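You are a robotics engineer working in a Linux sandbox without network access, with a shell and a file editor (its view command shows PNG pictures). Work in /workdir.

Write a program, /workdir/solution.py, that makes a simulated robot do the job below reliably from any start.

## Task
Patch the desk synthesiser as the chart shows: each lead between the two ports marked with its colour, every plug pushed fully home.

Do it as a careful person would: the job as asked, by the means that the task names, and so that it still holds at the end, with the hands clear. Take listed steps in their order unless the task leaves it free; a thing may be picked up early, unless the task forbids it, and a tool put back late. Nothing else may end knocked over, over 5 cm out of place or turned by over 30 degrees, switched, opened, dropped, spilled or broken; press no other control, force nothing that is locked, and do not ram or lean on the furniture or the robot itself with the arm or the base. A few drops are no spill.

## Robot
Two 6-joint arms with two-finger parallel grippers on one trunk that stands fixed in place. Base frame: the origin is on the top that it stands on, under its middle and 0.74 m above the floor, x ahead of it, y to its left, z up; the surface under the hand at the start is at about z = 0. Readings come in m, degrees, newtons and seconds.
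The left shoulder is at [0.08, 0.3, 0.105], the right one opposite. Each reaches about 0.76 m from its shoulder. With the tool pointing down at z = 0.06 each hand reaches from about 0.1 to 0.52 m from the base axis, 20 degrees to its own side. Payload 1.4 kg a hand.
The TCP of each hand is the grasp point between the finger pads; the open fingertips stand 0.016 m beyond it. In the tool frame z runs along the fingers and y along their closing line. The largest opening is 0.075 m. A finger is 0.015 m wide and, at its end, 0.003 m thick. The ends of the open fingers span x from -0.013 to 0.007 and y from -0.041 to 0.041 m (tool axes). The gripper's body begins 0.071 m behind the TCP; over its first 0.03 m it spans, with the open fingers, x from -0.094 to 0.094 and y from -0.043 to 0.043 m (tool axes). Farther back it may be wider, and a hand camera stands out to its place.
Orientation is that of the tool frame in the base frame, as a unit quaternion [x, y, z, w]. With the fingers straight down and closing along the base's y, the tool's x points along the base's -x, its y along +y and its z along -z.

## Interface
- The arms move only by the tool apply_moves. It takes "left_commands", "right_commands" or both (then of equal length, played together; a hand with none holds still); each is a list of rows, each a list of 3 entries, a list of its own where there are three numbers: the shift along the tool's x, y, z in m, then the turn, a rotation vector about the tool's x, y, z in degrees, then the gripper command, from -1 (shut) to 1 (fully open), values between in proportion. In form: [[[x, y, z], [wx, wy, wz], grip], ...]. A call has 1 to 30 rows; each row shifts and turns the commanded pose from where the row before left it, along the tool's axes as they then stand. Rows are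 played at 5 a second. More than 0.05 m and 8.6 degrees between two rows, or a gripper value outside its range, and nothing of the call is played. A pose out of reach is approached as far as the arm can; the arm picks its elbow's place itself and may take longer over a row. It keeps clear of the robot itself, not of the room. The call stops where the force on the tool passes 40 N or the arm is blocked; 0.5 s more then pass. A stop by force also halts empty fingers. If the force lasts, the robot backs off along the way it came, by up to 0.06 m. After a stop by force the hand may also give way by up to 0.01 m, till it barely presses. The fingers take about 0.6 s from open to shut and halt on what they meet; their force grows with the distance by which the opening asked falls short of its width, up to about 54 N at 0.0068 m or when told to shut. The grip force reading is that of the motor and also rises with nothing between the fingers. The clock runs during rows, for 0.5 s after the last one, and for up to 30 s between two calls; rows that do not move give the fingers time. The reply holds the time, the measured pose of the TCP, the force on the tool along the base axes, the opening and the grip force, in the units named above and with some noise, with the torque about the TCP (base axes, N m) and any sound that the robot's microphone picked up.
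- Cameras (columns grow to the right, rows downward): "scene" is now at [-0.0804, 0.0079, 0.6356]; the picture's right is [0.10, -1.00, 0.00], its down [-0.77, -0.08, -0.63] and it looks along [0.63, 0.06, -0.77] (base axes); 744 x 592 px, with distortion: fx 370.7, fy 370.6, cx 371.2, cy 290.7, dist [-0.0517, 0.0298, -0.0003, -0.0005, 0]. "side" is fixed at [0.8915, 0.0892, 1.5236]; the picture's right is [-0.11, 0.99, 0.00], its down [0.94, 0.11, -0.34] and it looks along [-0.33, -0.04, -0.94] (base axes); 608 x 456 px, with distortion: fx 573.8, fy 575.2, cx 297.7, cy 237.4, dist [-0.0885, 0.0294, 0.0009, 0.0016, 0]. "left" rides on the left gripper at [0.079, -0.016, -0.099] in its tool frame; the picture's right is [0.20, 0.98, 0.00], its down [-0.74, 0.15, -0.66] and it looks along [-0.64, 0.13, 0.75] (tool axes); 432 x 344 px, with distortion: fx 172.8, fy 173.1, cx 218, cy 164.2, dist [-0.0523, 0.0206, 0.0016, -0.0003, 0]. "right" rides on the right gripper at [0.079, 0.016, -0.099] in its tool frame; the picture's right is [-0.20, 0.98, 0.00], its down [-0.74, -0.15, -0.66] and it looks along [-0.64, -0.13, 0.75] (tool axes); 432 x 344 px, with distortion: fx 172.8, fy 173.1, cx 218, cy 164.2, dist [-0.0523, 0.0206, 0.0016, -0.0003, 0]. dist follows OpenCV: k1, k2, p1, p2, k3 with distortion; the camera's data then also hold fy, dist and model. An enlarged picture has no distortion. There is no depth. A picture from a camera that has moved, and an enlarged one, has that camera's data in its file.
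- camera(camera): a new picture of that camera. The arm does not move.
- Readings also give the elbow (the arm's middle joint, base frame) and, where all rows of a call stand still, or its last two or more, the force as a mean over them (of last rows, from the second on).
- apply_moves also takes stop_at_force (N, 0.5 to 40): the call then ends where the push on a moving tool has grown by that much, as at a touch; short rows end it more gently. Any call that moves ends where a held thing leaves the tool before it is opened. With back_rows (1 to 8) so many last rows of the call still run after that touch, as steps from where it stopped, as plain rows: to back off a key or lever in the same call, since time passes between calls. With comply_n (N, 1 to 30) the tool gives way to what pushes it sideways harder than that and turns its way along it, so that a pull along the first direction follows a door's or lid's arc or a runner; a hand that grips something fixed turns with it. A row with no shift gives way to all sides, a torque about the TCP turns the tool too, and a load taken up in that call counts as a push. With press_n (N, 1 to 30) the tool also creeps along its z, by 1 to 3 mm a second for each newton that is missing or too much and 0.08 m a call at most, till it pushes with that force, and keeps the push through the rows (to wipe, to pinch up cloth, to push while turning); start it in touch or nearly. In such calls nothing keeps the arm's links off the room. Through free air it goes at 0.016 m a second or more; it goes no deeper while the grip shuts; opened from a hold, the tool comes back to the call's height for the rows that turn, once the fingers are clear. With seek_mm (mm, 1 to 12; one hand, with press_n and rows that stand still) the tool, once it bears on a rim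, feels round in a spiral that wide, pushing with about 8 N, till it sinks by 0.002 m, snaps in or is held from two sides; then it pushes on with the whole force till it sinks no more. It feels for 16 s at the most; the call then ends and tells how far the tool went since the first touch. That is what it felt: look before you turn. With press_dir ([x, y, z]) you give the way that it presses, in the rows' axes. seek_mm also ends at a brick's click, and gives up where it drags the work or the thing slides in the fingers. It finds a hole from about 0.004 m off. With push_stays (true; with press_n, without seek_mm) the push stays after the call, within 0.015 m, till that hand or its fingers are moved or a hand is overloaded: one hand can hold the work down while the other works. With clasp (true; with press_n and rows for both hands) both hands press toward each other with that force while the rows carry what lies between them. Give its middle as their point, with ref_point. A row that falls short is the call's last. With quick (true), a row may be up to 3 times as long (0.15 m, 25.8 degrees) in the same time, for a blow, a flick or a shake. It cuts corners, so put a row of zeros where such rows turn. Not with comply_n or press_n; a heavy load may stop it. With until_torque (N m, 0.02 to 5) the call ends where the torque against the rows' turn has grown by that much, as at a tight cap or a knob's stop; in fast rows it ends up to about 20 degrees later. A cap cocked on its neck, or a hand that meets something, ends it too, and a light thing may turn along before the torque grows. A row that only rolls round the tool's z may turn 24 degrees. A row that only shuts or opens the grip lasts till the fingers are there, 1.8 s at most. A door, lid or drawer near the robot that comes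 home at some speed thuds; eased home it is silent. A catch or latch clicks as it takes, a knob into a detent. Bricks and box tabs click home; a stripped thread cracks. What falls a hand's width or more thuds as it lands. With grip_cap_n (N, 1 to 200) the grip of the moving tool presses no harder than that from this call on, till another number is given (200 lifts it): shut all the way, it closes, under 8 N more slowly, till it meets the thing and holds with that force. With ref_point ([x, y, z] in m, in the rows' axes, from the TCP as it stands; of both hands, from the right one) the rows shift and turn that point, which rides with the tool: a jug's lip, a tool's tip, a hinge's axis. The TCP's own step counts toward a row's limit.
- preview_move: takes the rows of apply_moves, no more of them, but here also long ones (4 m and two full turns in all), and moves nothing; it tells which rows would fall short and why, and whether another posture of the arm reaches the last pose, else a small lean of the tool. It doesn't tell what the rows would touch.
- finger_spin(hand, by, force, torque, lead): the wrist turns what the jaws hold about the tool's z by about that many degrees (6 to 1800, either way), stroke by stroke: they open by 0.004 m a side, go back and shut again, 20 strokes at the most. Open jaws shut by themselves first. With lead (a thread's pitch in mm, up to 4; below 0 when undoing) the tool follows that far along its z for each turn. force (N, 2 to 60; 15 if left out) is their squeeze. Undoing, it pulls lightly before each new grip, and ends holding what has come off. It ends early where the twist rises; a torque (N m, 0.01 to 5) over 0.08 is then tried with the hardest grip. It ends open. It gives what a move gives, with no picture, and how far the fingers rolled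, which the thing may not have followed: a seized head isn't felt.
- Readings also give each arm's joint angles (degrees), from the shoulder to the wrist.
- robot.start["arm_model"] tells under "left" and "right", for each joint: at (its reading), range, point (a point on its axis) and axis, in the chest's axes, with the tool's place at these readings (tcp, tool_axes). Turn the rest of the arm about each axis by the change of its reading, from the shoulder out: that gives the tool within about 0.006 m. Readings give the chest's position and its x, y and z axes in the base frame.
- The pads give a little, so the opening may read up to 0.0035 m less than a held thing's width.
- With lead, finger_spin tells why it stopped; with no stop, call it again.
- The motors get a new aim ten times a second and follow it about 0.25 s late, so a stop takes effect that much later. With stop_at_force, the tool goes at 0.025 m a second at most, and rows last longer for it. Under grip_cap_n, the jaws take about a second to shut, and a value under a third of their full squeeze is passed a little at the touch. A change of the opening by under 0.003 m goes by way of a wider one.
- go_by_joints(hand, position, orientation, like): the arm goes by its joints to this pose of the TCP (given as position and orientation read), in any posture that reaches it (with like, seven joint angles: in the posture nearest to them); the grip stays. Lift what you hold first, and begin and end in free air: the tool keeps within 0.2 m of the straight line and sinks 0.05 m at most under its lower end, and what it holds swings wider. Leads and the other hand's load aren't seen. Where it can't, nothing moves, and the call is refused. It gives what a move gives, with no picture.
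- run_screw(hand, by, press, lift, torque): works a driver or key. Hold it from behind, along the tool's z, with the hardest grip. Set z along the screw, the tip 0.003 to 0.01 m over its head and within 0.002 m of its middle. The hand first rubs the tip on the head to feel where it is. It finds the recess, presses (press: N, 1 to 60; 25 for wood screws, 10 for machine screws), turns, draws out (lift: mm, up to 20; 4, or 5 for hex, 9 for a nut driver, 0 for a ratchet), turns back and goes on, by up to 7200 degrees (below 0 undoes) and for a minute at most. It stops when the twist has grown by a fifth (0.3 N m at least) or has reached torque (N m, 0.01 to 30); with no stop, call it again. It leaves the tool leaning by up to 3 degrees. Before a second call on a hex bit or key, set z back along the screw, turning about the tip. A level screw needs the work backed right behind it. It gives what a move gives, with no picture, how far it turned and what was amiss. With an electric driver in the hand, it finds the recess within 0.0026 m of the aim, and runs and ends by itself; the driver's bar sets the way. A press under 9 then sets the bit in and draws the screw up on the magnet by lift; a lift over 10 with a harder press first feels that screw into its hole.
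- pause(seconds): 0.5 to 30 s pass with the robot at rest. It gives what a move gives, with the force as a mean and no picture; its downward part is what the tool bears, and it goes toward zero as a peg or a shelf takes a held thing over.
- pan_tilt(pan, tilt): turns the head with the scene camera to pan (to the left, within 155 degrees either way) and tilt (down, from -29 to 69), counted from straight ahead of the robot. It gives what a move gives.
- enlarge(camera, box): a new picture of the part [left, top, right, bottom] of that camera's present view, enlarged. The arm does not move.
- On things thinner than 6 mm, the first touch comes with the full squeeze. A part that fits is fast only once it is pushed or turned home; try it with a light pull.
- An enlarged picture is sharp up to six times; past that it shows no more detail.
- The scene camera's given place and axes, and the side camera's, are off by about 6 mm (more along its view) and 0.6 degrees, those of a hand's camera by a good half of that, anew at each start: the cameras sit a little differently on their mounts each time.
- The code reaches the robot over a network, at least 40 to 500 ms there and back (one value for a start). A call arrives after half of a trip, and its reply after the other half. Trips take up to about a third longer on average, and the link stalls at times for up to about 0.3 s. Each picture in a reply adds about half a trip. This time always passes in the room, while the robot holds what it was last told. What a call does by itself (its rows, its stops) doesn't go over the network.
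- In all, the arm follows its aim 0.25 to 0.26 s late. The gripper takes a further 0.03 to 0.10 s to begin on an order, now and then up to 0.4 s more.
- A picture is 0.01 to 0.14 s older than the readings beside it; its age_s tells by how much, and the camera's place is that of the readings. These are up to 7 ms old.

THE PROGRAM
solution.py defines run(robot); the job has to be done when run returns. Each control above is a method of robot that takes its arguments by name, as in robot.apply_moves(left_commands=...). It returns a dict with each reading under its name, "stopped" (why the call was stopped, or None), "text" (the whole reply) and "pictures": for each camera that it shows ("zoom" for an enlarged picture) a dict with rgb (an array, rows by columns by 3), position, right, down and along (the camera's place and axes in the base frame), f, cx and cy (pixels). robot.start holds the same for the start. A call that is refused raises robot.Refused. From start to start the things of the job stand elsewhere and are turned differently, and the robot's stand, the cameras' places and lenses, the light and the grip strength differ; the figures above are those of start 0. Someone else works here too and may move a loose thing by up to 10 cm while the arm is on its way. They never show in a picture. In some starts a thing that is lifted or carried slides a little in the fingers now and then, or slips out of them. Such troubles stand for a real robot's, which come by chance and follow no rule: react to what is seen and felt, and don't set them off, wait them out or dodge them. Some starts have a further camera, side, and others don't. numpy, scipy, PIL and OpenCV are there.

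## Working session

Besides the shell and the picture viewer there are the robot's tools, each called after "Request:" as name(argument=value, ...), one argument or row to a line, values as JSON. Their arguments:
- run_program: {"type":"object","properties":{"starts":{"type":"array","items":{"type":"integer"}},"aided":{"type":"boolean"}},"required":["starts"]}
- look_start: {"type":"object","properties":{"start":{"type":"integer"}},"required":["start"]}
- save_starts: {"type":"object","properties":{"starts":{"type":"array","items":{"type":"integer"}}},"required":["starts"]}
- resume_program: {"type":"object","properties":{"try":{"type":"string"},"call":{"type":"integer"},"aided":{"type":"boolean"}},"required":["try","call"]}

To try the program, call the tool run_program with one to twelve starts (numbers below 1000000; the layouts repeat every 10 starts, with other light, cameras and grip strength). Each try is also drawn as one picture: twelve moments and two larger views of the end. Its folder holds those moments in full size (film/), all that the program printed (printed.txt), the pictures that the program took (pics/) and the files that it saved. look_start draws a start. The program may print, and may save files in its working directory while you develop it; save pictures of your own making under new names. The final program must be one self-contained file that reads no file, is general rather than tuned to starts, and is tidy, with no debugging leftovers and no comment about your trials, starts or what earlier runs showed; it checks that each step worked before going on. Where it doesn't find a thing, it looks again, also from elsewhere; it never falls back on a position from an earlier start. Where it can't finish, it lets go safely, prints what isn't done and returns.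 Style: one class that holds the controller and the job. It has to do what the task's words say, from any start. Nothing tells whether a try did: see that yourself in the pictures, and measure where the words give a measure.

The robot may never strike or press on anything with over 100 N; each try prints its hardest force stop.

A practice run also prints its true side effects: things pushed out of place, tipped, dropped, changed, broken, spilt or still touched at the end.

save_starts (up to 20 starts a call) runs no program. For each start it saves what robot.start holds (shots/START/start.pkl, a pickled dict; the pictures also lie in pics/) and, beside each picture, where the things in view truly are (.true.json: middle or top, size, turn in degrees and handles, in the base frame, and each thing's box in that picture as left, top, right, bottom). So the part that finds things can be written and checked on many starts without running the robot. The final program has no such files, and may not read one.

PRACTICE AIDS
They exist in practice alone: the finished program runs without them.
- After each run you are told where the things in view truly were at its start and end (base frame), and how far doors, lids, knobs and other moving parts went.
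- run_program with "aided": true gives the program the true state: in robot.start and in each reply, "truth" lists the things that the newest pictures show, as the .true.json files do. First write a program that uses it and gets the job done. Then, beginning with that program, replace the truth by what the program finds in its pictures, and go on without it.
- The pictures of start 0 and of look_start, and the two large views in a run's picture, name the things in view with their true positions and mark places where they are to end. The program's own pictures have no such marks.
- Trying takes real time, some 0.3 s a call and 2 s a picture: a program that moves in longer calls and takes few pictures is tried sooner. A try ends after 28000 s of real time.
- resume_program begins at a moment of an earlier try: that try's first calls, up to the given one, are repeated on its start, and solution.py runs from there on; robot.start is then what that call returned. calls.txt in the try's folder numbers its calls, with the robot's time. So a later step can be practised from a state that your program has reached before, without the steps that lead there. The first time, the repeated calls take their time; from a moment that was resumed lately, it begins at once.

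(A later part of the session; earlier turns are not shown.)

```bash
cd /workdir && cat src/c_vision.py src/d_plugs.py
```

```text
    # Cameras

    @staticmethod
    def camera_pose(picture):
        axes = np.array([picture["right"], picture["down"], picture["along"]]).T
        return pose(picture["position"], Rotation.from_matrix(axes).as_matrix())

    def camera_frame(self, camera):
        if camera == "scene":
            return self.scene_fix @ self.camera_pose(self.lenses["scene"])
        arm = self.arms[camera]
        return self.tool(arm) @ arm.mount @ twist(arm.errors[12:])

    def look(self, camera, targets, margin=0.02):
        """An enlarged view of one or more places, as far as the camera takes them in."""
        lens, frame = self.lenses[camera], self.camera_frame(camera)
        whole = SimpleNamespace(frame=frame, f=lens["f"], centre=[lens["cx"], lens["cy"]])
        full = np.array(lens["rgb"].shape[1::-1])
        rim = np.reshape(targets, (-1, 1, 3)) + margin * np.r_[frame[:3, :2].T, -frame[:3, :2].T]
        rim = np.clip(project(whole, rim.reshape(-1, 3)), 0, full)
        half = full / 2 * np.clip((np.ptp(rim, axis=0) / full).max(), 1 / 7, 1)
        middle = np.clip((rim.min(0) + rim.max(0)) / 2, half, full - half)
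        box = np.r_[middle - half, middle + half].round().astype(int).tolist()
        picture = self.robot.enlarge(camera=camera, box=box)["pictures"]["zoom"]
        return SimpleNamespace(camera=camera, frame=frame, rgb=picture["rgb"].astype(np.float32) / 255,
                               f=picture["f"], centre=np.array([picture["cx"], picture["cy"]]), layers={},
                               hands=[(arm, self.tool(arm), self.opening(arm)) for arm in self.arms.values()])

    # Panel and chart

    @staticmethod
    def ink(view, frame, middle, half, step):
        """A face-on map of the dark print round a point of a plane."""
        xs, ys = (np.arange(-round(h / step), round(h / step) + 1) * step for h in half)
        points = out_of(frame, grid(xs, ys, [0])[:, :, 0] + middle)
        shown = in_picture(view, points)
        grey = sample(view, view.rgb, points).mean(-1)
        paper = cv2.morphologyEx(grey, cv2.MORPH_CLOSE, np.ones((int(0.011 / step) | 1,) * 2))
        return (paper - grey) / (paper + 0.08) * shown

    @staticmethod
    def ring(step, radius, hole):
        reach = round(0.0108 / step)
        r = norm(grid(*[np.arange(-reach, reach + 1) * step] * 2))
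        soft = max(0.0006, 0.8 * step)
        return (0.8 * ramp(hole - r, -soft / 2, soft / 2) + 0.6 * np.exp(-((r - radius) / soft) ** 2)).astype("f4")

    @staticmethod
    def best_shift(responses, spots, step):
        """Where a pattern of spots meets the most response, each in its map: mean and shift."""
        total = sum(np.roll(response, -(spot[:2] / step).round().astype(int), (0, 1))
                    for response, spot in zip(responses, spots)) / len(spots)
        index = np.unravel_index(total.argmax(), total.shape)
        return total.max(), np.append((index - (np.array(total.shape) - 1) / 2) * step, 0)

    @staticmethod
    def widened(response):
        return cv2.GaussianBlur(cv2.dilate(np.maximum(response, 0) ** 2, np.ones((7, 7))), (0, 0), 1.5)

    def search_panel(self, view, guess, reach, turns):
        """The pose near the guess at which the panel's marks show best in this view."""
        ink, responses = self.ink(view, guess, 0, (reach + 0.09, reach + 0.14), 0.0008), []
        for _, pattern in self.marks:
            pattern = cv2.GaussianBlur(pattern, (3, 3), 0)[::2, ::2]
            padded = np.pad(ink, [(size // 2, (size - 1) // 2) for size in pattern.shape])
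            responses.append(self.widened(cv2.matchTemplate(padded, pattern, cv2.TM_CCOEFF_NORMED)))
        spots = np.array([middle for middle, _ in self.marks])
        fits = [(*self.best_shift(responses, spots @ turn(Z, yaw).T, 0.0008), yaw) for yaw in turns]
        _, shift, yaw = max(fits, key=lambda fit: fit[0])
        return guess @ pose(shift, turn(Z, yaw))

    def match_marks(self, view, synth, reach):
        """The panel's marks that show within reach of where they should, and their pixels."""
        step, found, pixels = 0.0004, [], []
        for middle, pattern in self.marks:
            half = (np.array(pattern.shape) // 2) * step
            if not in_picture(view, out_of(synth, middle + grid([-1, 1], [-1, 1], [0]) * [*half, 0] * 0.7)).all():
                continue
            match = cv2.matchTemplate(self.ink(view, synth, middle, half + reach, step), pattern, cv2.TM_CCOEFF_NORMED)
            i, j = np.unravel_index(match.argmax(), match.shape)
            if match[i, j] < 0.66 or not (0 < i < len(match) - 1 and 0 < j < match.shape[1] - 1):
                continue
            fine = [(a - c) / min(2 * (a - 2 * b + c), -1e-9)
                    for a, b, c in (match[i - 1:i + 2, j], match[i, j - 1:j + 2])]
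            shift = (np.add((i, j), fine) - (np.array(match.shape) - 1) / 2) * step
            found.append(middle)
            pixels.append(project(view, out_of(synth, middle + [*shift, 0])))
        return np.reshape(found, (-1, 3)), np.reshape(pixels, (-1, 2))

    def register(self, view, slack=0.003):
        """Corrects the view's pose by the marks on the panel; returns how many of them agree."""
        first, motion = view.frame, np.zeros(6)
        spread = np.repeat([slack, 3 * slack], 3)

        def misses(motion):
            view.frame = first @ twist(motion * spread)
            return np.r_[(project(view, out_of(self.synth, found)) - pixels).ravel() / 0.4, motion]

        for reach in (0.014, 0.003):
            found, pixels = self.match_marks(view, self.synth, reach)
            for loss in ("soft_l1", "cauchy"):
                motion = least_squares(misses, motion, loss=loss, f_scale=1.5, max_nfev=40).x
            agreeing = (norm(misses(motion)[:-6].reshape(-1, 2)) < 3).sum()
        if agreeing < 2:
            view.frame = first
        return agreeing

    def find_panel(self):
        """Finds the synthesiser, corrects the head camera by it and learns its lettering."""
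        ahead = pose([0.43, 0, PANEL_Z])
        for pan, tilt in ((0, 55), (-20, 50), (20, 50), (0, 40)):
            self.reading = self.robot.pan_tilt(pan=pan, tilt=tilt)
            self.lenses["scene"] = self.robot.camera(camera="scene")["pictures"]["scene"]
            view = self.look("scene", ahead[:3, 3], 0.28)
            self.marks = [(port, self.ring(0.0004, 0.0081, 0.0038)) for port in PORTS]
            self.synth = self.search_panel(view, ahead, 0.2, np.arange(-40, 41, 2) * DEG)
            view = self.look("scene", self.synth[:3, 3], 0.13)
            if self.follow_panel(view, self.synth) and self.register(view) >= 12:
                self.scene_fix = view.frame @ np.linalg.inv(self.camera_pose(self.lenses["scene"]))
                for label in np.r_[PORTS + 0.0175 * X, PORTS[::3] - 0.027 * X]:
                    self.marks.append((label, self.ink(view, self.synth, label, (0.0072, 0.018), 0.0004)))
                self.mat = self.synth
                return
        raise Setback("the synthesiser was not found")

    def follow_panel(self, view, guess):
        """Slides and turns the synthesiser's pose on the desk till it fits a head camera view."""
        found, pixels = self.match_marks(view, guess, 0.008)
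        if len(found) < 5:
            return False

        def moved(slide):
            return guess @ pose([*slide[:2], 0], turn(Z, slide[2]))

        fit = least_squares(lambda slide: (project(view, out_of(moved(slide), found)) - pixels).ravel(),
                            np.zeros(3), loss="soft_l1")
        if np.median(abs(fit.fun)) > 4:
            return False
        self.synth = moved(fit.x)
        return True

    def track_panel(self):
        """Checks where the synthesiser stands now; returns the head camera's view of it."""
        view = self.look("scene", self.synth[:3, 3], 0.13)
        if not self.follow_panel(view, self.synth):
            guess = self.search_panel(self.look("scene", self.synth[:3, 3], 0.25), self.synth, 0.13, np.arange(-30, 31, 2) * DEG)
            view = self.look("scene", guess[:3, 3], 0.13)
            if not self.follow_panel(view, guess):
                raise Setback("the synthesiser's ports do not show")
        for plug in self.plugs:
            if plug.port is not None:
                plug.point = np.append(self.hole(plug.port)[:2], plug.point[2])
        return view

    def hole(self, port):
        return out_of(self.synth, PORTS[port])

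    def learn_errors(self, arm, view):
        """Refits the arm's errors to all camera poses that the panel has shown so far."""
        arm.sightings.append((self.joints(arm), view.frame))
        joints, frames = map(np.array, zip(*arm.sightings))
        spread = np.repeat([2 * DEG, 0.02, 0.002, 0.003, 0.005, 0.4 * DEG], [9, 2, 1, 2, 1, 3])
        probes = np.array([[0, 0, 0.04, 1], [0.06, 0, 0.16, 1], [-0.06, 0, 0.16, 1], [0, -0.08, 0.16, 1]]).T

        def misses(errors):
            cameras = self.true_pose(arm, joints, errors * spread) @ arm.mount @ twist((errors * spread)[12:])
            return np.r_[((cameras - frames) @ probes)[:, :3].ravel() / 0.0007, errors]

        arm.errors = least_squares(misses, arm.errors / spread, loss="soft_l1", f_scale=2).x * spread

    def read_chart(self, view):
        """Finds the chart in a view and notes the colour that it gives each port."""
        step, fits = 0.001, []
        for x, yaw in itertools.product(np.arange(0.2, 0.33, 0.012), np.arange(-12, 13, 3) * DEG):
            sheet = pose([x, 0, 0], turn(Z, yaw) @ SHEET_AXES) @ pose([-0.15, 0, 0])
            response = self.widened(self.dot_response(view, sheet, (0.15, 0.32), step))
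            score, shift = self.best_shift(itertools.repeat(response), SHEET_DOTS + 0.15 * X, step)
            fits.append((score - abs(shift[0]), sheet @ pose(shift + 0.15 * X)))
        sheet = max(fits, key=lambda fit: fit[0])[1]
        spots, scores = [], []
        for spot in SHEET_DOTS:
            response = self.dot_response(view, sheet @ pose(spot), (0.018, 0.018), step / 2)
            index = np.unravel_index(response.argmax(), response.shape)
            spots.append(spot + np.append(np.subtract(index, len(response) // 2) * step / 2, 0))
            scores.append(response.max())
        pixels = project(view, out_of(sheet, np.array(spots)))

        def standing(place):
            return pose([*place[:2], 0], turn(Z, place[2]) @ SHEET_AXES)

        fit = least_squares(lambda place: (project(view, out_of(standing(place), SHEET_DOTS)) - pixels).ravel(),
                            [*sheet[:2, 3], 0], loss="soft_l1")
        if min(scores[:15]) < 0.3 or np.median(abs(fit.fun)) > 2.5:
            return False
        patch = grid([-1, 0, 1], [-1, 0, 1], [0]).reshape(-1, 3) * 0.003
        spots = np.array(spots)[:, None] + patch
        fill = np.median(sample(view, view.rgb, out_of(sheet, spots)), 1)
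        beside = np.concatenate([spots + 0.018 * Y, spots - 0.018 * Y], 1)
        paper = np.percentile(sample(view, view.rgb, out_of(sheet, beside)).mean(-1), 70, axis=1)
        likeness = np.array([self.colour_map(fill[None], colour, 2)[0] for colour in COLOURS])
        likeness[-1] *= ramp(fill.mean(1) / (paper + 0.001), 0.8, 1.2)
        rows, ports = linear_sum_assignment(np.repeat(likeness[:, :15], 2, 0), maximize=True)
        if likeness[rows // 2, ports].min() < 0.1:
            return False
        self.chart = standing(fit.x)
        self.wanted = dict(zip(COLOURS, ports.reshape(-1, 2).tolist()))
        return True

    @staticmethod
    def dot_response(view, sheet, half, step):
        """A face-on map of how much each place of the sheet looks like the middle of a dot."""
        xs, ys = (np.arange(-round(h / step), round(h / step) + 1) * step for h in half)
        image = sample(view, view.rgb, out_of(sheet, grid(xs, ys, [0])[:, :, 0])).min(-1)
        down, across = np.gradient(cv2.GaussianBlur(image, (0, 0), 0.0006 / step))
        slope = (down + 1j * across) ** 2
        slope /= abs(slope) + (12 * step) ** 2
        offsets = grid(*[np.arange(-round(0.012 / step), round(0.012 / step) + 1) * step] * 2) @ [1, 1j]
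        rim = np.exp(-((abs(offsets) - 0.0085) / 0.0016) ** 2)
        rim = rim / rim.sum() * np.exp(2j * np.angle(offsets))
        return sum(cv2.matchTemplate(part(slope).astype("f4"), part(rim).astype("f4"), cv2.TM_CCORR)
                   for part in (np.real, np.imag))

    # Seeing plugs

    @staticmethod
    def colour_map(rgb, colour, leeway=1):
        """How much each pixel looks like the lead's colour, from 0 to 1."""
        hue, saturation, value = cv2.split(cv2.cvtColor(rgb, cv2.COLOR_RGB2HSV))
        if COLOURS[colour] is None:
            return ramp(saturation, 0.36, 0.2) * ramp(value, 0.15, 0.7)
        middle, spread, least = COLOURS[colour]
        off = abs((hue - middle + 180) % 360 - 180) / spread
        return ramp(off, 1.3 * leeway, 0.7 / leeway) * ramp(saturation, least - 0.08, least + 0.1) * ramp(value, 0.05, 0.14)

    def layers(self, view, colour, blur):
        """The view's colours and its likeness to the lead, blurred by so many pixels."""
        key = colour, max(round(2 * np.log2(blur)), -1)
        if key not in view.layers:
            layers = np.dstack([np.sqrt(view.rgb), self.colour_map(view.rgb, colour)]).astype(np.float32)
            view.layers[key] = cv2.GaussianBlur(layers, (0, 0), 2 ** (key[1] / 2))
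        return view.layers[key]

    @staticmethod
    def outline(points, axes, eye):
        """Samples of plugs' outlines as seen from the eye: place, outward direction, station."""
        sides = ([(t, BODY_RADIUS) for t in np.linspace(-0.002, 0.002 - BODY, 8)]
                 + [(t, SHAFT_RADIUS) for t in np.linspace(0.006, SHAFT - 0.003, 7)]
                 + [(-0.033, 0.00375), (-0.036, 0.0033)])
        rims = ([(-0.0001, 0.0068, a, 1) for a in (35, 50, 130, 145)]
                + [(0.0001 - BODY, 0.0068, a, -1) for a in (30, 40, 140, 150)]
                + [(SHAFT, 0.0016, a, 1) for a in (65, 90, 115)])
        station, radius, angle, end = np.array([(*side, a, 0) for side in sides for a in (0, 180)] + rims).T
        axes = axes[..., None, :]
        middles = points[..., None, :] + station[:, None] * axes
        ray = unit(eye - middles)
        across = unit(np.cross(axes, ray))
        depth = np.cross(across, axes) * -np.sign(dot(ray, axes) * end)[..., None]
        cos, sin = np.cos(angle * DEG)[:, None], np.sin(angle * DEG)[:, None]
        lengthwise = np.cross(ray, across) * end[:, None]
        outward = unit(across * cos * (abs(dot(ray, axes))[..., None] + 1e-6) + lengthwise * sin)
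        return middles + radius[:, None] * (across * cos + depth * sin), outward, station

    def hidden(self, view, points):
        """Which points a hand, an arm, the synthesiser or the picture's edge hides."""
        eye = view.frame[:3, 3]
        steps = np.cumsum(np.linspace(0.001, 0.008, 20) if view.camera in HANDS else np.linspace(0.001, 0.028, 32))
        sight = points[..., None, :] + unit(eye - points)[..., None, :] * steps[:, None]
        blocked = box_distance(into(self.synth, sight), [-0.128, -0.16, -0.05], [0.08, 0.16, 0]) < 0
        for arm, tool, opening in view.hands:
            x, y, z = np.moveaxis(into(tool, sight), -1, 0)
            back, out = 0.018 - z, abs(y) - opening / 2
            within = (back > 0) & (back < 0.18) & (x < 0.008) & (x > np.maximum(-0.009 - 1.2 * back, -0.096))
            blocked |= within & np.where(back < 0.075, (out > 0.0003) & (out < 0.005 + 0.35 * back), abs(y) < 0.045)
            if view.camera != arm.hand:
                links = self.chain(arm, self.solve(arm, tool))[1][1:5]
                for start, end in zip(links, links[1:]):
                    blocked |= line_distance(sight, start, end) < 0.035
        return blocked.any(-1) | ~in_picture(view, points)

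    def edge_strength(self, colour, inner, outer, station):
        """How much pairs of samples just inside and outside an outline speak for it."""
        contrast = norm(inner[..., :3] - outer[..., :3])
        likeness = inner[..., 3] * (1 - (0.8 if COLOURS[colour] else 0.2) * outer[..., 3])
        metal = 1 - inner[..., 3] * (0.8 if COLOURS[colour] else 0)
        return contrast / (contrast + 0.06) * np.where(station > 0, metal, likeness)

    def plug_scores(self, view, colour, points, axes, gap):
        """The edge strength along the outlines of supposed plugs, with gap as the tolerance."""
        places, outward, station = self.outline(points, axes, view.frame[:3, 3])
        depth = max(np.mean(into(view.frame, points)[..., 2]), 0.05)
        layers = self.layers(view, colour, 0.5 * gap * view.f / depth)
        inner, outer = (sample(view, layers, places + side * gap * outward) for side in (-1, 1))
        return self.edge_strength(colour, inner, outer, station) * in_picture(view, places + 2 * gap * outward)

    def scatter_fit(self, views, colour, place, spread):
        """The plug pose that fits best among those that place makes of parameters round zero."""
        tries = self.random.normal(size=(700, len(spread))) * spread
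        for gap, width in ((0.0022, 0.35), (0.0016, 0.18), (0.001, 0.08), (0.0007, 0)):
            points, axes = place(tries)
            scores = sum(self.plug_scores(view, colour, points, axes, gap).mean(-1) for view in views)
            best = tries[np.argsort(-scores)[:12]]
            tries = np.r_[best, np.repeat(best, 25, 0) + self.random.normal(size=(300, len(spread))) * spread * width]
        return points[scores.argmax()], axes[scores.argmax()]

    def edge_fit(self, views, colour, point, axis, ties=(), drift=np.zeros(3), slack=0.0005):
        """Fits a plug to the edges near its outline; returns point, axis, drift and scores.

        A tie (station, normal, offset, tolerance) keeps a point of the axis near a plane.
        The drift, about as large as slack, is how far off a hand's camera sees the plug.
        """
        def seen_at(view):
            return point + drift * (view.camera in HANDS)

        offsets = np.arange(-34, 35) * 0.0001
        shown = [~self.hidden(view, self.outline(seen_at(view), axis, view.frame[:3, 3])[0]) for view in views]
        for width in (1.2, 1, 0.8, 0.6, 0.5, 0.4, 0.35, 0.3, 0.25, 0.25, 0.25):
            rows = [np.eye(9)[6:] / slack, np.eye(9)[:6] / np.repeat([0.003, 0.1, 1], 3), [np.r_[0 * X, axis, 0 * X] * 1e4]]
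            sides = [-drift / slack, np.zeros(7)]
            for station, normal, offset, tolerance in ties:
                rows.append([np.r_[normal, station * normal, 0 * X] / tolerance])
                sides.append([(offset - (point + station * axis) @ normal) / tolerance])
            for view, seen in zip(views, shown):
                places, outward, station = self.outline(seen_at(view), axis, view.frame[:3, 3])
                pixel = norm(point - view.frame[:3, 3]) / view.f
                lag = 2 * int(np.clip(round(1.2 * pixel / 0.0001), 3, 10))
                profile = sample(view, self.layers(view, colour, 0.7),
                                 places[:, None] + outward[:, None] * offsets[:, None])
                middles = offsets[lag // 2:-lag // 2]
                contrast = norm(profile[:, :-lag, :3] - profile[:, lag:, :3])
                weight = self.edge_strength(colour, profile[:, :-lag], profile[:, lag:], station[:, None]) ** 2
                weight *= np.exp(-0.5 * (middles / max(width * 0.001, pixel)) ** 2)
                shift = (weight * contrast) @ middles / ((weight * contrast).sum(1) + 1e-9)
                trust = np.sqrt(weight.max(1)) * seen / (0.0002 + 0.5 * pixel)
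                rows.append(np.c_[outward, station[:, None] * outward, outward * (view.camera in HANDS)] * trust[:, None])
                sides.append(1.3 * shift * trust)
            change = np.linalg.lstsq(np.concatenate(rows), np.concatenate(sides), rcond=None)[0]
            point, axis, drift = point + change[:3], unit(axis + change[3:6]), drift + change[6:]
        scores = np.array([self.plug_scores(view, colour, seen_at(view), axis, 0.0007) for view in views]) * shown
        body, shaft = (scores[:, part].sum() / max(np.array(shown)[:, part].sum(), 8)
                       for part in (station < 0, station > 0))
        return SimpleNamespace(point=point, axis=axis, drift=drift, body=body, shaft=shaft, score=body ** 0.6 * shaft ** 0.4)

    def ground(self, points):
        """The height of the desk, the mat or the panel under the points."""
        on_mat = box_distance(into(self.mat, points)[..., :2], [-0.18, -0.405], [0.163, 0.405]) < 0
        on_panel = box_distance(into(self.synth, points)[..., :2], [-0.128, -0.16], [0.08, 0.16]) < 0
        return np.where(on_panel, PANEL_Z, MAT_Z * on_mat)

    def blobs(self, view, colour, middle, reach):
        """Where things of the colour and as thick as a plug's body would rest on the desk."""
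        offsets = np.arange(-reach, reach, 0.001)
        points = grid(offsets, offsets, [0])[:, :, 0] + middle
        layers = sample(view, self.layers(view, colour, 0.7), points)
        likeness = layers[..., 3] * (1 if COLOURS[colour] else 2 * layers[..., :3].min(-1) ** 2)
        thick, wide = (cv2.morphologyEx(likeness, cv2.MORPH_OPEN, cv2.getStructuringElement(cv2.MORPH_ELLIPSE, (k, k)))
                       for k in (9, 29))
        strength = cv2.GaussianBlur(thick - wide, (0, 0), 6)
        peaks = (strength == cv2.dilate(strength, np.ones((15, 15)))) & (strength > 0.08)
        eye = view.frame[:3, 3]
        rays = (points[peaks] - eye)[:, None]
        sight = eye + rays * (np.arange(0.07, 0.0065, -0.001)[:, None] - eye[2]) / rays[..., 2:]
        resting = sight[np.arange(len(rays)), np.argmax(sight[..., 2] < self.ground(sight) + BODY_RADIUS + 0.0005, 1)]
        able = (into(self.mat, resting)[:, 0] < 0.17) & (self.chart_distance(resting) > 0.02)
        if not COLOURS[colour]:
            able &= resting[:, 2] < 0.03
        return resting[able & ~self.hidden(view, resting)]

    def likely_plugs(self, view, colour, middle, reach):
        """For each blob, the plug lying or leaning there whose outline shows best."""
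        tries = grid([-0.005, 0, 0.005], [-0.002, 0.002], [0], HEADINGS[::2], [0, 0.6]).reshape(-1, 5)
        guesses = []
        for resting in self.blobs(view, colour, middle, reach):
            scores = self.plug_scores(view, colour, *self.leaning(view, resting, tries), 0.0025).mean(-1)
            guesses.append(SimpleNamespace(camera=view.camera, resting=resting, score=scores.max()))
        return guesses

    @staticmethod
    def leaning(view, resting, tries):
        """Plugs seen at a resting place, from shifts along, across and up, heading and dip."""
        along, across, up, heading, dip = tries.T
        level, ray = turn(Z, heading), view.frame[:3, 3] - resting
        axes = (level @ turn(Y, dip))[..., 0]
        rise = np.maximum(0.044 * abs(np.sin(dip)) - 0.005, 0) + np.maximum(up, 0)
        return (resting + (along + BODY / 2)[:, None] * axes + across[:, None] * level[..., 1]
                + rise[:, None] * ray / ray[2]), axes

    def spot_plugs(self, colour, guesses, found, count):
        """Takes a close look at the best guesses and adds the loose plugs that show, up to count."""
        standing = [plug for plug in self.plugs if plug.colour == colour and plug.port is not None]
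        for guess in sorted(guesses, key=lambda guess: -guess.score)[:5]:
            eye = self.camera_frame(guess.camera)[:3, 3]
            if len(found) >= count or guess.score < 0.25:
                break
            if any(line_distance(self.middle(each), eye, guess.resting) < 0.014 for each in found + standing):
                continue
            fit = self.fit_on_ray(self.look(guess.camera, guess.resting, 0.065), colour, guess.resting)
            if (fit.score > 0.42 and fit.body > (0.4 if COLOURS[colour] else 0.5)
                    and all(norm(self.middle(fit) - self.middle(each)) > 0.012 for each in found + standing)):
                found.append(fit)

    def fit_on_ray(self, view, colour, resting):
        """Fits a plug whose body shows in the view as if it rested at this place."""
        tries = grid(np.linspace(-0.009, 0.009, 5), [-0.003, 0, 0.003], [0], HEADINGS[::2], [0, 0.5, 1]).reshape(-1, 5)
        scores = self.plug_scores(view, colour, *self.leaning(view, resting, tries), 0.002).mean(-1)
        fits = []
        for _ in range(2):
            best = tries[scores.argmax()]
            scores[np.cos(tries[:, 3] - best[3]) > 0] = 0
            start = self.scatter_fit([view], colour, lambda change: self.leaning(view, resting, best + change),
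                                     np.array([0.003, 0.002, 0.012, 0.15, 0.3]))
            fits.append(self.rested([view], colour, self.edge_fit([view], colour, *start)))
        return max(fits, key=lambda fit: fit.score)

    def rested(self, views, colour, fit, slack=0.0005):
        """Refits a loose plug as resting on what is under it: flat, unless a tilt fits clearly better."""
        stations = np.array([SHAFT - 0.001, 0, -BODY])
        points = fit.point + stations[:, None] * fit.axis
        rest = self.ground(points) + norm(fit.axis[:2]) * np.array([SHAFT_RADIUS, BODY_RADIUS, BODY_RADIUS])
        lowest = np.argmin(points[:, 2] - rest)
        if abs(points[lowest, 2] - rest[lowest]) > 0.015:
            return fit
        tilted = self.edge_fit(views, colour, fit.point, fit.axis, [(stations[lowest], Z, rest[lowest], 0.001)], fit.drift, slack)
        rays, height = points - views[0].frame[:3, 3], self.ground(self.middle(fit)) + BODY_RADIUS
        points = points + rays * (height - points[:, 2:]) / rays[:, 2:]
        flat = self.edge_fit(views, colour, points[1], unit(points[0] - points[2]),
                             [(station, Z, height, 0.00005) for station in (0, -BODY)], fit.drift, slack)
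        return flat if flat.score > 0.93 * tilted.score else tilted

    @staticmethod
    def middle(plug):
        return plug.point - plug.axis * BODY / 2
```

```bash
cd /workdir && cat src/e_plan.py src/f_steps.py
```

```text
    # Choosing postures

    @staticmethod
    def grasp_pose(point, axis, slant, approach):
        """The tool pose that holds a plug from the approach direction, its axis slant off the fingers."""
        sin, cos = np.sin(slant)[..., None], np.cos(slant)[..., None]
        x, z = sin * axis - cos * np.sign(sin) * approach, cos * axis + abs(sin) * approach
        axes = np.stack([x, np.cross(z, x), z], -1)
        return pose(point - axis * BODY / 2 - axes @ PINCH, axes)

    @staticmethod
    def approaches(axis, angles):
        """Directions square to a plug: round a standing one, or to either side of straight down."""
        first = X if axis[2] < -0.9 else -Z
        return turn(-axis, angles) @ unit(first - (first @ axis) * axis)

    @staticmethod
    def slant(arm):
        return np.arctan2(arm.grasp.axis[0], arm.grasp.axis[2])

    def upright(self, arm, tip, heading):
        """The tool pose that stands the held plug upright with its tip at a place."""
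        grasp = arm.grasp
        axes = aimed(heading, self.slant(arm)) @ turn(unit(np.cross(grasp.axis, Y)), -grasp.axis[1])
        return pose(tip - axes @ (grasp.point + SHAFT * grasp.axis), axes)

    def awkwardness(self, arm, tools, skip):
        """A cost of tool poses for nearness to joint limits and to things; infinite if impossible."""
        joints = self.joints_for(arm, tools)
        raised = self.joints_for(arm, shifted(tools, 0.045 * Z))
        margin = np.minimum(np.minimum(joints, raised) - JOINT_LOW, JOINT_HIGH - np.maximum(joints, raised))
        margin = (margin * [1, 1, 0.4, 1, 1, 1]).min(-1)
        cost = np.full(margin.shape, np.inf)
        able = margin > 3 * DEG
        gap = self.clearance(arm, joints[able], 0.026, skip, working=True)
        brush = np.maximum(self.brush(arm, joints[able]), self.brush(arm, raised[able]))
        cost[able] = (2 * ramp(margin[able], 14 * DEG, 3 * DEG) ** 2 + 3 * ramp(gap, 0.014, 0.003) ** 2 + 1000 * brush
                      + 20 * self.tangle(tools[able], skip) + np.where((gap < 0.003) | (brush > 0.006), np.inf, 0))
        return cost

    def pick_options(self, arm, plug):
        """For each slant, the cost and the approach angle of the best way to take the plug."""
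        standing = plug.axis[2] < -0.9
        reach = 180 if standing else 20 + 100 * plug.axis[2] ** 2
        angles = np.linspace(-reach, reach, 73 if standing else 11) * DEG
        tools = self.grasp_pose(plug.point, plug.axis, SLANTS[:, None], self.approaches(plug.axis, angles))
        cost = self.awkwardness(arm, tools, plug) + 20 * tools[..., 2, 1] ** 2
        return cost.min(1), angles[cost.argmin(1)]

    def entry_cost(self, arm, tools, plug, port):
        """The cost of tool poses at a port, where the hand keeps to its side and the head camera sees past it."""
        sight = unit((self.hole(port) - self.camera_frame("scene")[:3, 3])[:2])
        facing = unit(tools[..., :2, 2])
        return (self.awkwardness(arm, tools, plug) + 2 * (facing @ sight) ** 2
                + np.where(facing[..., 1] * arm.side > 0, np.inf, 0))

    def entry_options(self, arm, plug, port):
        """For each slant, the cost of the best way to start the plug into the port."""
        approaches = self.approaches(-Z, -arm.side * HEADINGS[HEADINGS > 0])
        tools = self.grasp_pose(self.hole(port) + 0.018 * Z, -Z, SLANTS[STANDS, None], approaches)
        cost = np.full(len(SLANTS), np.inf)
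        cost[STANDS] = self.entry_cost(arm, tools, plug, port).min(1) + 1.5 * abs(SLANTS[STANDS] - 40 * DEG)
        return cost

    def next_ports(self, plug):
        """The plug's own port, and the free ones where it may wait for another hand, with the cost from there on."""
        taken = {each.port for each in self.plugs} | {plug.mate.goal}
        anchors = PORTS[list({plug.mate.goal, plug.mate.port} - {None})]
        last = [self.entry_options(arm, plug, plug.goal) for arm in self.arms.values()]
        onward = {port: 3 + 3 * norm(PORTS[port] - PORTS[plug.goal])
                  + min((self.entry_options(arm, plug, port) + cost).min() for arm, cost in zip(self.arms.values(), last))
                  for port in range(len(PORTS)) if port not in taken and norm(PORTS[port] - anchors).max() < SPAN}
        return {**onward, plug.goal: 0}

    def plan(self, plug):
        """The arm, slant and approach that are best for taking the plug and for what comes next."""
        plans = []
        for arm in self.arms.values():
            cost, angles = self.pick_options(arm, plug)
            if plug.mate.port is None:
                cost += np.where(STANDS, 10 * abs(SLANTS - 48 * DEG), 8)
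            else:
                cost += self.entry_options(arm, plug, plug.goal)
            plans.append(SimpleNamespace(arm=arm, cost=cost.min(), slant=SLANTS[cost.argmin()], angle=angles[cost.argmin()]))
        return min(plans, key=lambda plan: plan.cost)

    def lead_order(self):
        """The leads in the order in which the hands reach least over finished ones."""
        def covered(early, late):
            loop = np.linspace(*PORTS[self.wanted[early]], 9)
            return sum(ramp(line_distance(loop, port, port + 0.16 * side * Y), 0.07, 0.02).sum()
                       for port, side in zip(PORTS[sorted(self.wanted[late])], (-1, 1)))

        cover = {pair: covered(*pair) for pair in itertools.permutations(self.wanted, 2)}
        return min(itertools.permutations(self.wanted), key=lambda order: sum(map(cover.get, itertools.combinations(order, 2))))

    # Getting ready

    def viewpoints(self, arm, targets):
        """Safe postures that show the hand's camera most of the targets past the shut fingers.

        Returns their joints, the camera's place from the targets' middle, and the share that shows.
        """
        joints = self.random.uniform([-75, -16, 22, -60, -82, -112], [75, 60, 120, 82, 82, 112], (60000, 6)) * DEG
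        tools = self.chain(arm, joints + arm.errors[:6])[0]
        cameras = tools @ arm.mount
        local = (targets - cameras[:, None, :3, 3]) @ cameras[:, :3, :3]
        across, down = np.moveaxis(local[..., :2] / np.maximum(local[..., 2:], 1e-3), -1, 0)
        fingers = (down > -0.33) & (abs(across) < 0.3 + 0.55 * down + 0.3 * (down > 0.3))
        share = ((abs(across) < 1.2) & (abs(down) < 0.93) & ~fingers).mean(1)
        able = share > 0.5
        if not self.wanted:
            able &= -arm.side * joints[:, 0] < 20 * DEG
        able[able] = (self.clearance(arm, joints[able], 0.01) > 0.045) & (self.brush(arm, joints[able]) == 0)
        if not able.any():
            raise Setback(f"the {arm.hand} hand finds no place to look from")
        return joints[able], cameras[able, :3, 3] - targets.mean(0), share[able]

    def calibrate(self, arm):
        """Looks at the panel from unlike postures to learn where the hand truly is."""
        options, eyes, share = self.viewpoints(arm, out_of(self.synth, PORTS))
        options = options[(share > 0.85) & (norm(eyes) < 0.33) & (unit(eyes)[:, 2] > 0.45)]
        visited = [self.joints(arm)]
        while len(arm.sightings) < 7:
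            if len(visited) > 14 or not len(options):
                raise Setback(f"the {arm.hand} hand's camera does not make out the panel")
            visited.append(options[np.argmax(norm((options[:, None] - visited) * [2, 2, 1, 1, 1, 1]).min(1))])
            self.travel(arm, visited[-1])
            view = self.look(arm.hand, out_of(self.synth, PORTS), 0.03)
            if len(arm.sightings) < 4:
                seen = self.search_panel(view, self.synth, 0.05, np.arange(-8, 9, 2) * DEG)
                view.frame = self.synth @ np.linalg.inv(seen) @ view.frame
            if self.register(view, 0.01) >= 4 and self.register(view) >= 10:
                self.learn_errors(arm, view)

    def study_chart(self):
        """Reads the chart, which stands between the arms and faces away from the head."""
        targets = out_of(self.chart, grid([-0.22, -0.155, -0.09], np.linspace(-0.23, 0.11, 7), [0]).reshape(-1, 3))
        for attempt in range(8):
            arm = self.arms["right" if attempt % 2 else "left"]
            with contextlib.suppress(Setback):
                options, eyes, share = self.viewpoints(arm, targets)
                self.travel(arm, options[np.argmax(3 * share + unit(eyes) @ SHEET_AXES[:, 2])])
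                self.read_chart(self.look(arm.hand, targets))
            self.rest(arm)
            if self.wanted:
                return
        raise Setback("the chart could not be read")

    def prepare(self):
        self.find_panel()
        for arm in self.arms.values():
            arm.grip = -0.9
            self.rest(arm)
        for arm in self.arms.values():
            self.calibrate(arm)
            self.rest(arm)
        self.study_chart()
        for colour in self.wanted:
            ends = [SimpleNamespace(colour=colour, point=None, axis=None, port=None, goal=None, home=False) for _ in range(2)]
            ends[0].mate, ends[1].mate = ends[::-1]
            self.plugs += ends

    # Finding the leads

    def survey(self, colour, thorough=True):
        """Finds the loose plugs of a lead."""
        loose = [plug for plug in self.plugs if plug.colour == colour and plug.port is None]
        found, rounds = [], self.search_rounds(colour, loose)
        for _ in range(99 if thorough else 2):
            if len(found) < len(loose):
                self.spot_plugs(colour, next(rounds, []), found, len(loose))
        for plug, fit in itertools.zip_longest(loose, found):
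            plug.point, plug.axis = (fit.point, fit.axis) if fit else (None, None)

    def search_rounds(self, colour, loose):
        """Guesses at loose plugs: where they were, in the head camera's view, then in the hands' views."""
        yield [SimpleNamespace(camera="scene", resting=self.middle(plug), score=1) for plug in loose if plug.point is not None]
        middles = [np.array([0.4, y, MAT_Z + BODY_RADIUS]) for y in (-0.44, 0, 0.44)]
        self.overview = self.overview or [self.look("scene", middle, 0.24) for middle in middles]
        yield [guess for view, middle in zip(self.overview, middles) for guess in self.likely_plugs(view, colour, middle, 0.3)]
        patches = [out_of(self.synth, np.array(place)) for place in
                   ([0.11, -0.09, -0.04], [0.11, 0.09, -0.04], [-0.02, 0, 0], [-0.02, -0.28, -0.04], [-0.02, 0.28, -0.04])]
        patches = [np.array([x, y, 0.01]) for x in (0.2, 0.42, 0.02) for y in (0.53, -0.53)] + patches
        known = [plug.point for plug in self.plugs if plug.colour == colour and plug.point is not None]
        if known:
            patches = [patch for patch in sorted(patches, key=lambda patch: norm(patch - known[0])) if norm(patch - known[0]) < 0.5]
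        for patch in patches:
            arm = self.arms["left" if patch[1] > self.synth[1, 3] - 0.01 else "right"]
            with contextlib.suppress(Setback):
                options, eyes, share = self.viewpoints(arm, patch + grid([-0.1, 0, 0.1], [-0.1, 0, 0.1], [0]).reshape(-1, 3))
                cost = 10 * norm(eyes - [0.02, 0, 0.25]) - 5 * share + 0.3 * norm(options - self.joints(arm))
                self.reach(arm, options[cost.argmin()], 0.004)
                yield self.likely_plugs(self.look(arm.hand, patch, 0.2), colour, patch, 0.2)

    def close_views(self, arm, target, radius=0.05):
        return [self.look(camera, target, radius) for camera in (arm.hand, "scene")]

    def refit(self, views, plug):
        """Fits a loose plug anew in close views, near where it was thought to be."""
        def place(tries):
            axes = unit(axis + tries[:, 3:])
            return middle + tries[:, :3] + axes * BODY / 2, axes

        middle, axis, middles = self.middle(plug), plug.axis, []
        for view, spread in zip(views, ((0.005, 0.15), (0.003, 0.04))):
            point, axis = self.scatter_fit([view], plug.colour, place, np.repeat(spread, 3))
            middle = point - axis * BODY / 2
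            middles.append(middle)
        fit = self.edge_fit(views, plug.colour, point, axis, (), middles[0] - middle, 0.002)
        return self.rested(views, plug.colour, fit, 0.002)

    def spot_hanging(self, views, colour, point, steps):
        """Fits an upright plug near the point, which is first sought on ever finer grids."""
        for step in steps:
            points = point + step * grid(np.arange(-12, 13), np.arange(-12, 13), np.arange(-9, 10))
            near, far = (self.plug_scores(view, colour, points, -Z, 0.75 * step).mean(-1) for view in views)
            index = np.unravel_index(np.argmax(near * (0.2 + maximum_filter(far, 4))), near.shape)
            point = points[index]
        other = points.reshape(-1, 3)[np.argmax(far * np.exp(-(norm(points - point) / 0.012) ** 2))]
        ties = [(station, Y, other[1], 0.0007) for station in (SHAFT, -BODY)]
        return self.edge_fit(views, colour, other, -Z, ties, point - other, 0.002)

    def gauge(self, plug):
        """How far the plug's shoulder stands above its port, and how well it shows there."""
        view = self.look("scene", self.hole(plug.port) + 0.02 * Z, 0.08)
        self.register(view)
        heights = np.arange(-0.002, SHAFT, 0.00025)
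        points = self.hole(plug.port) + heights[:, None] * Z
        places, _, station = self.outline(points, -Z, view.frame[:3, 3])
        scores = self.plug_scores(view, plug.colour, points, -Z, 0.0007)[:, station < 0].mean(1)
        return heights[scores.argmax()], scores.max()
```

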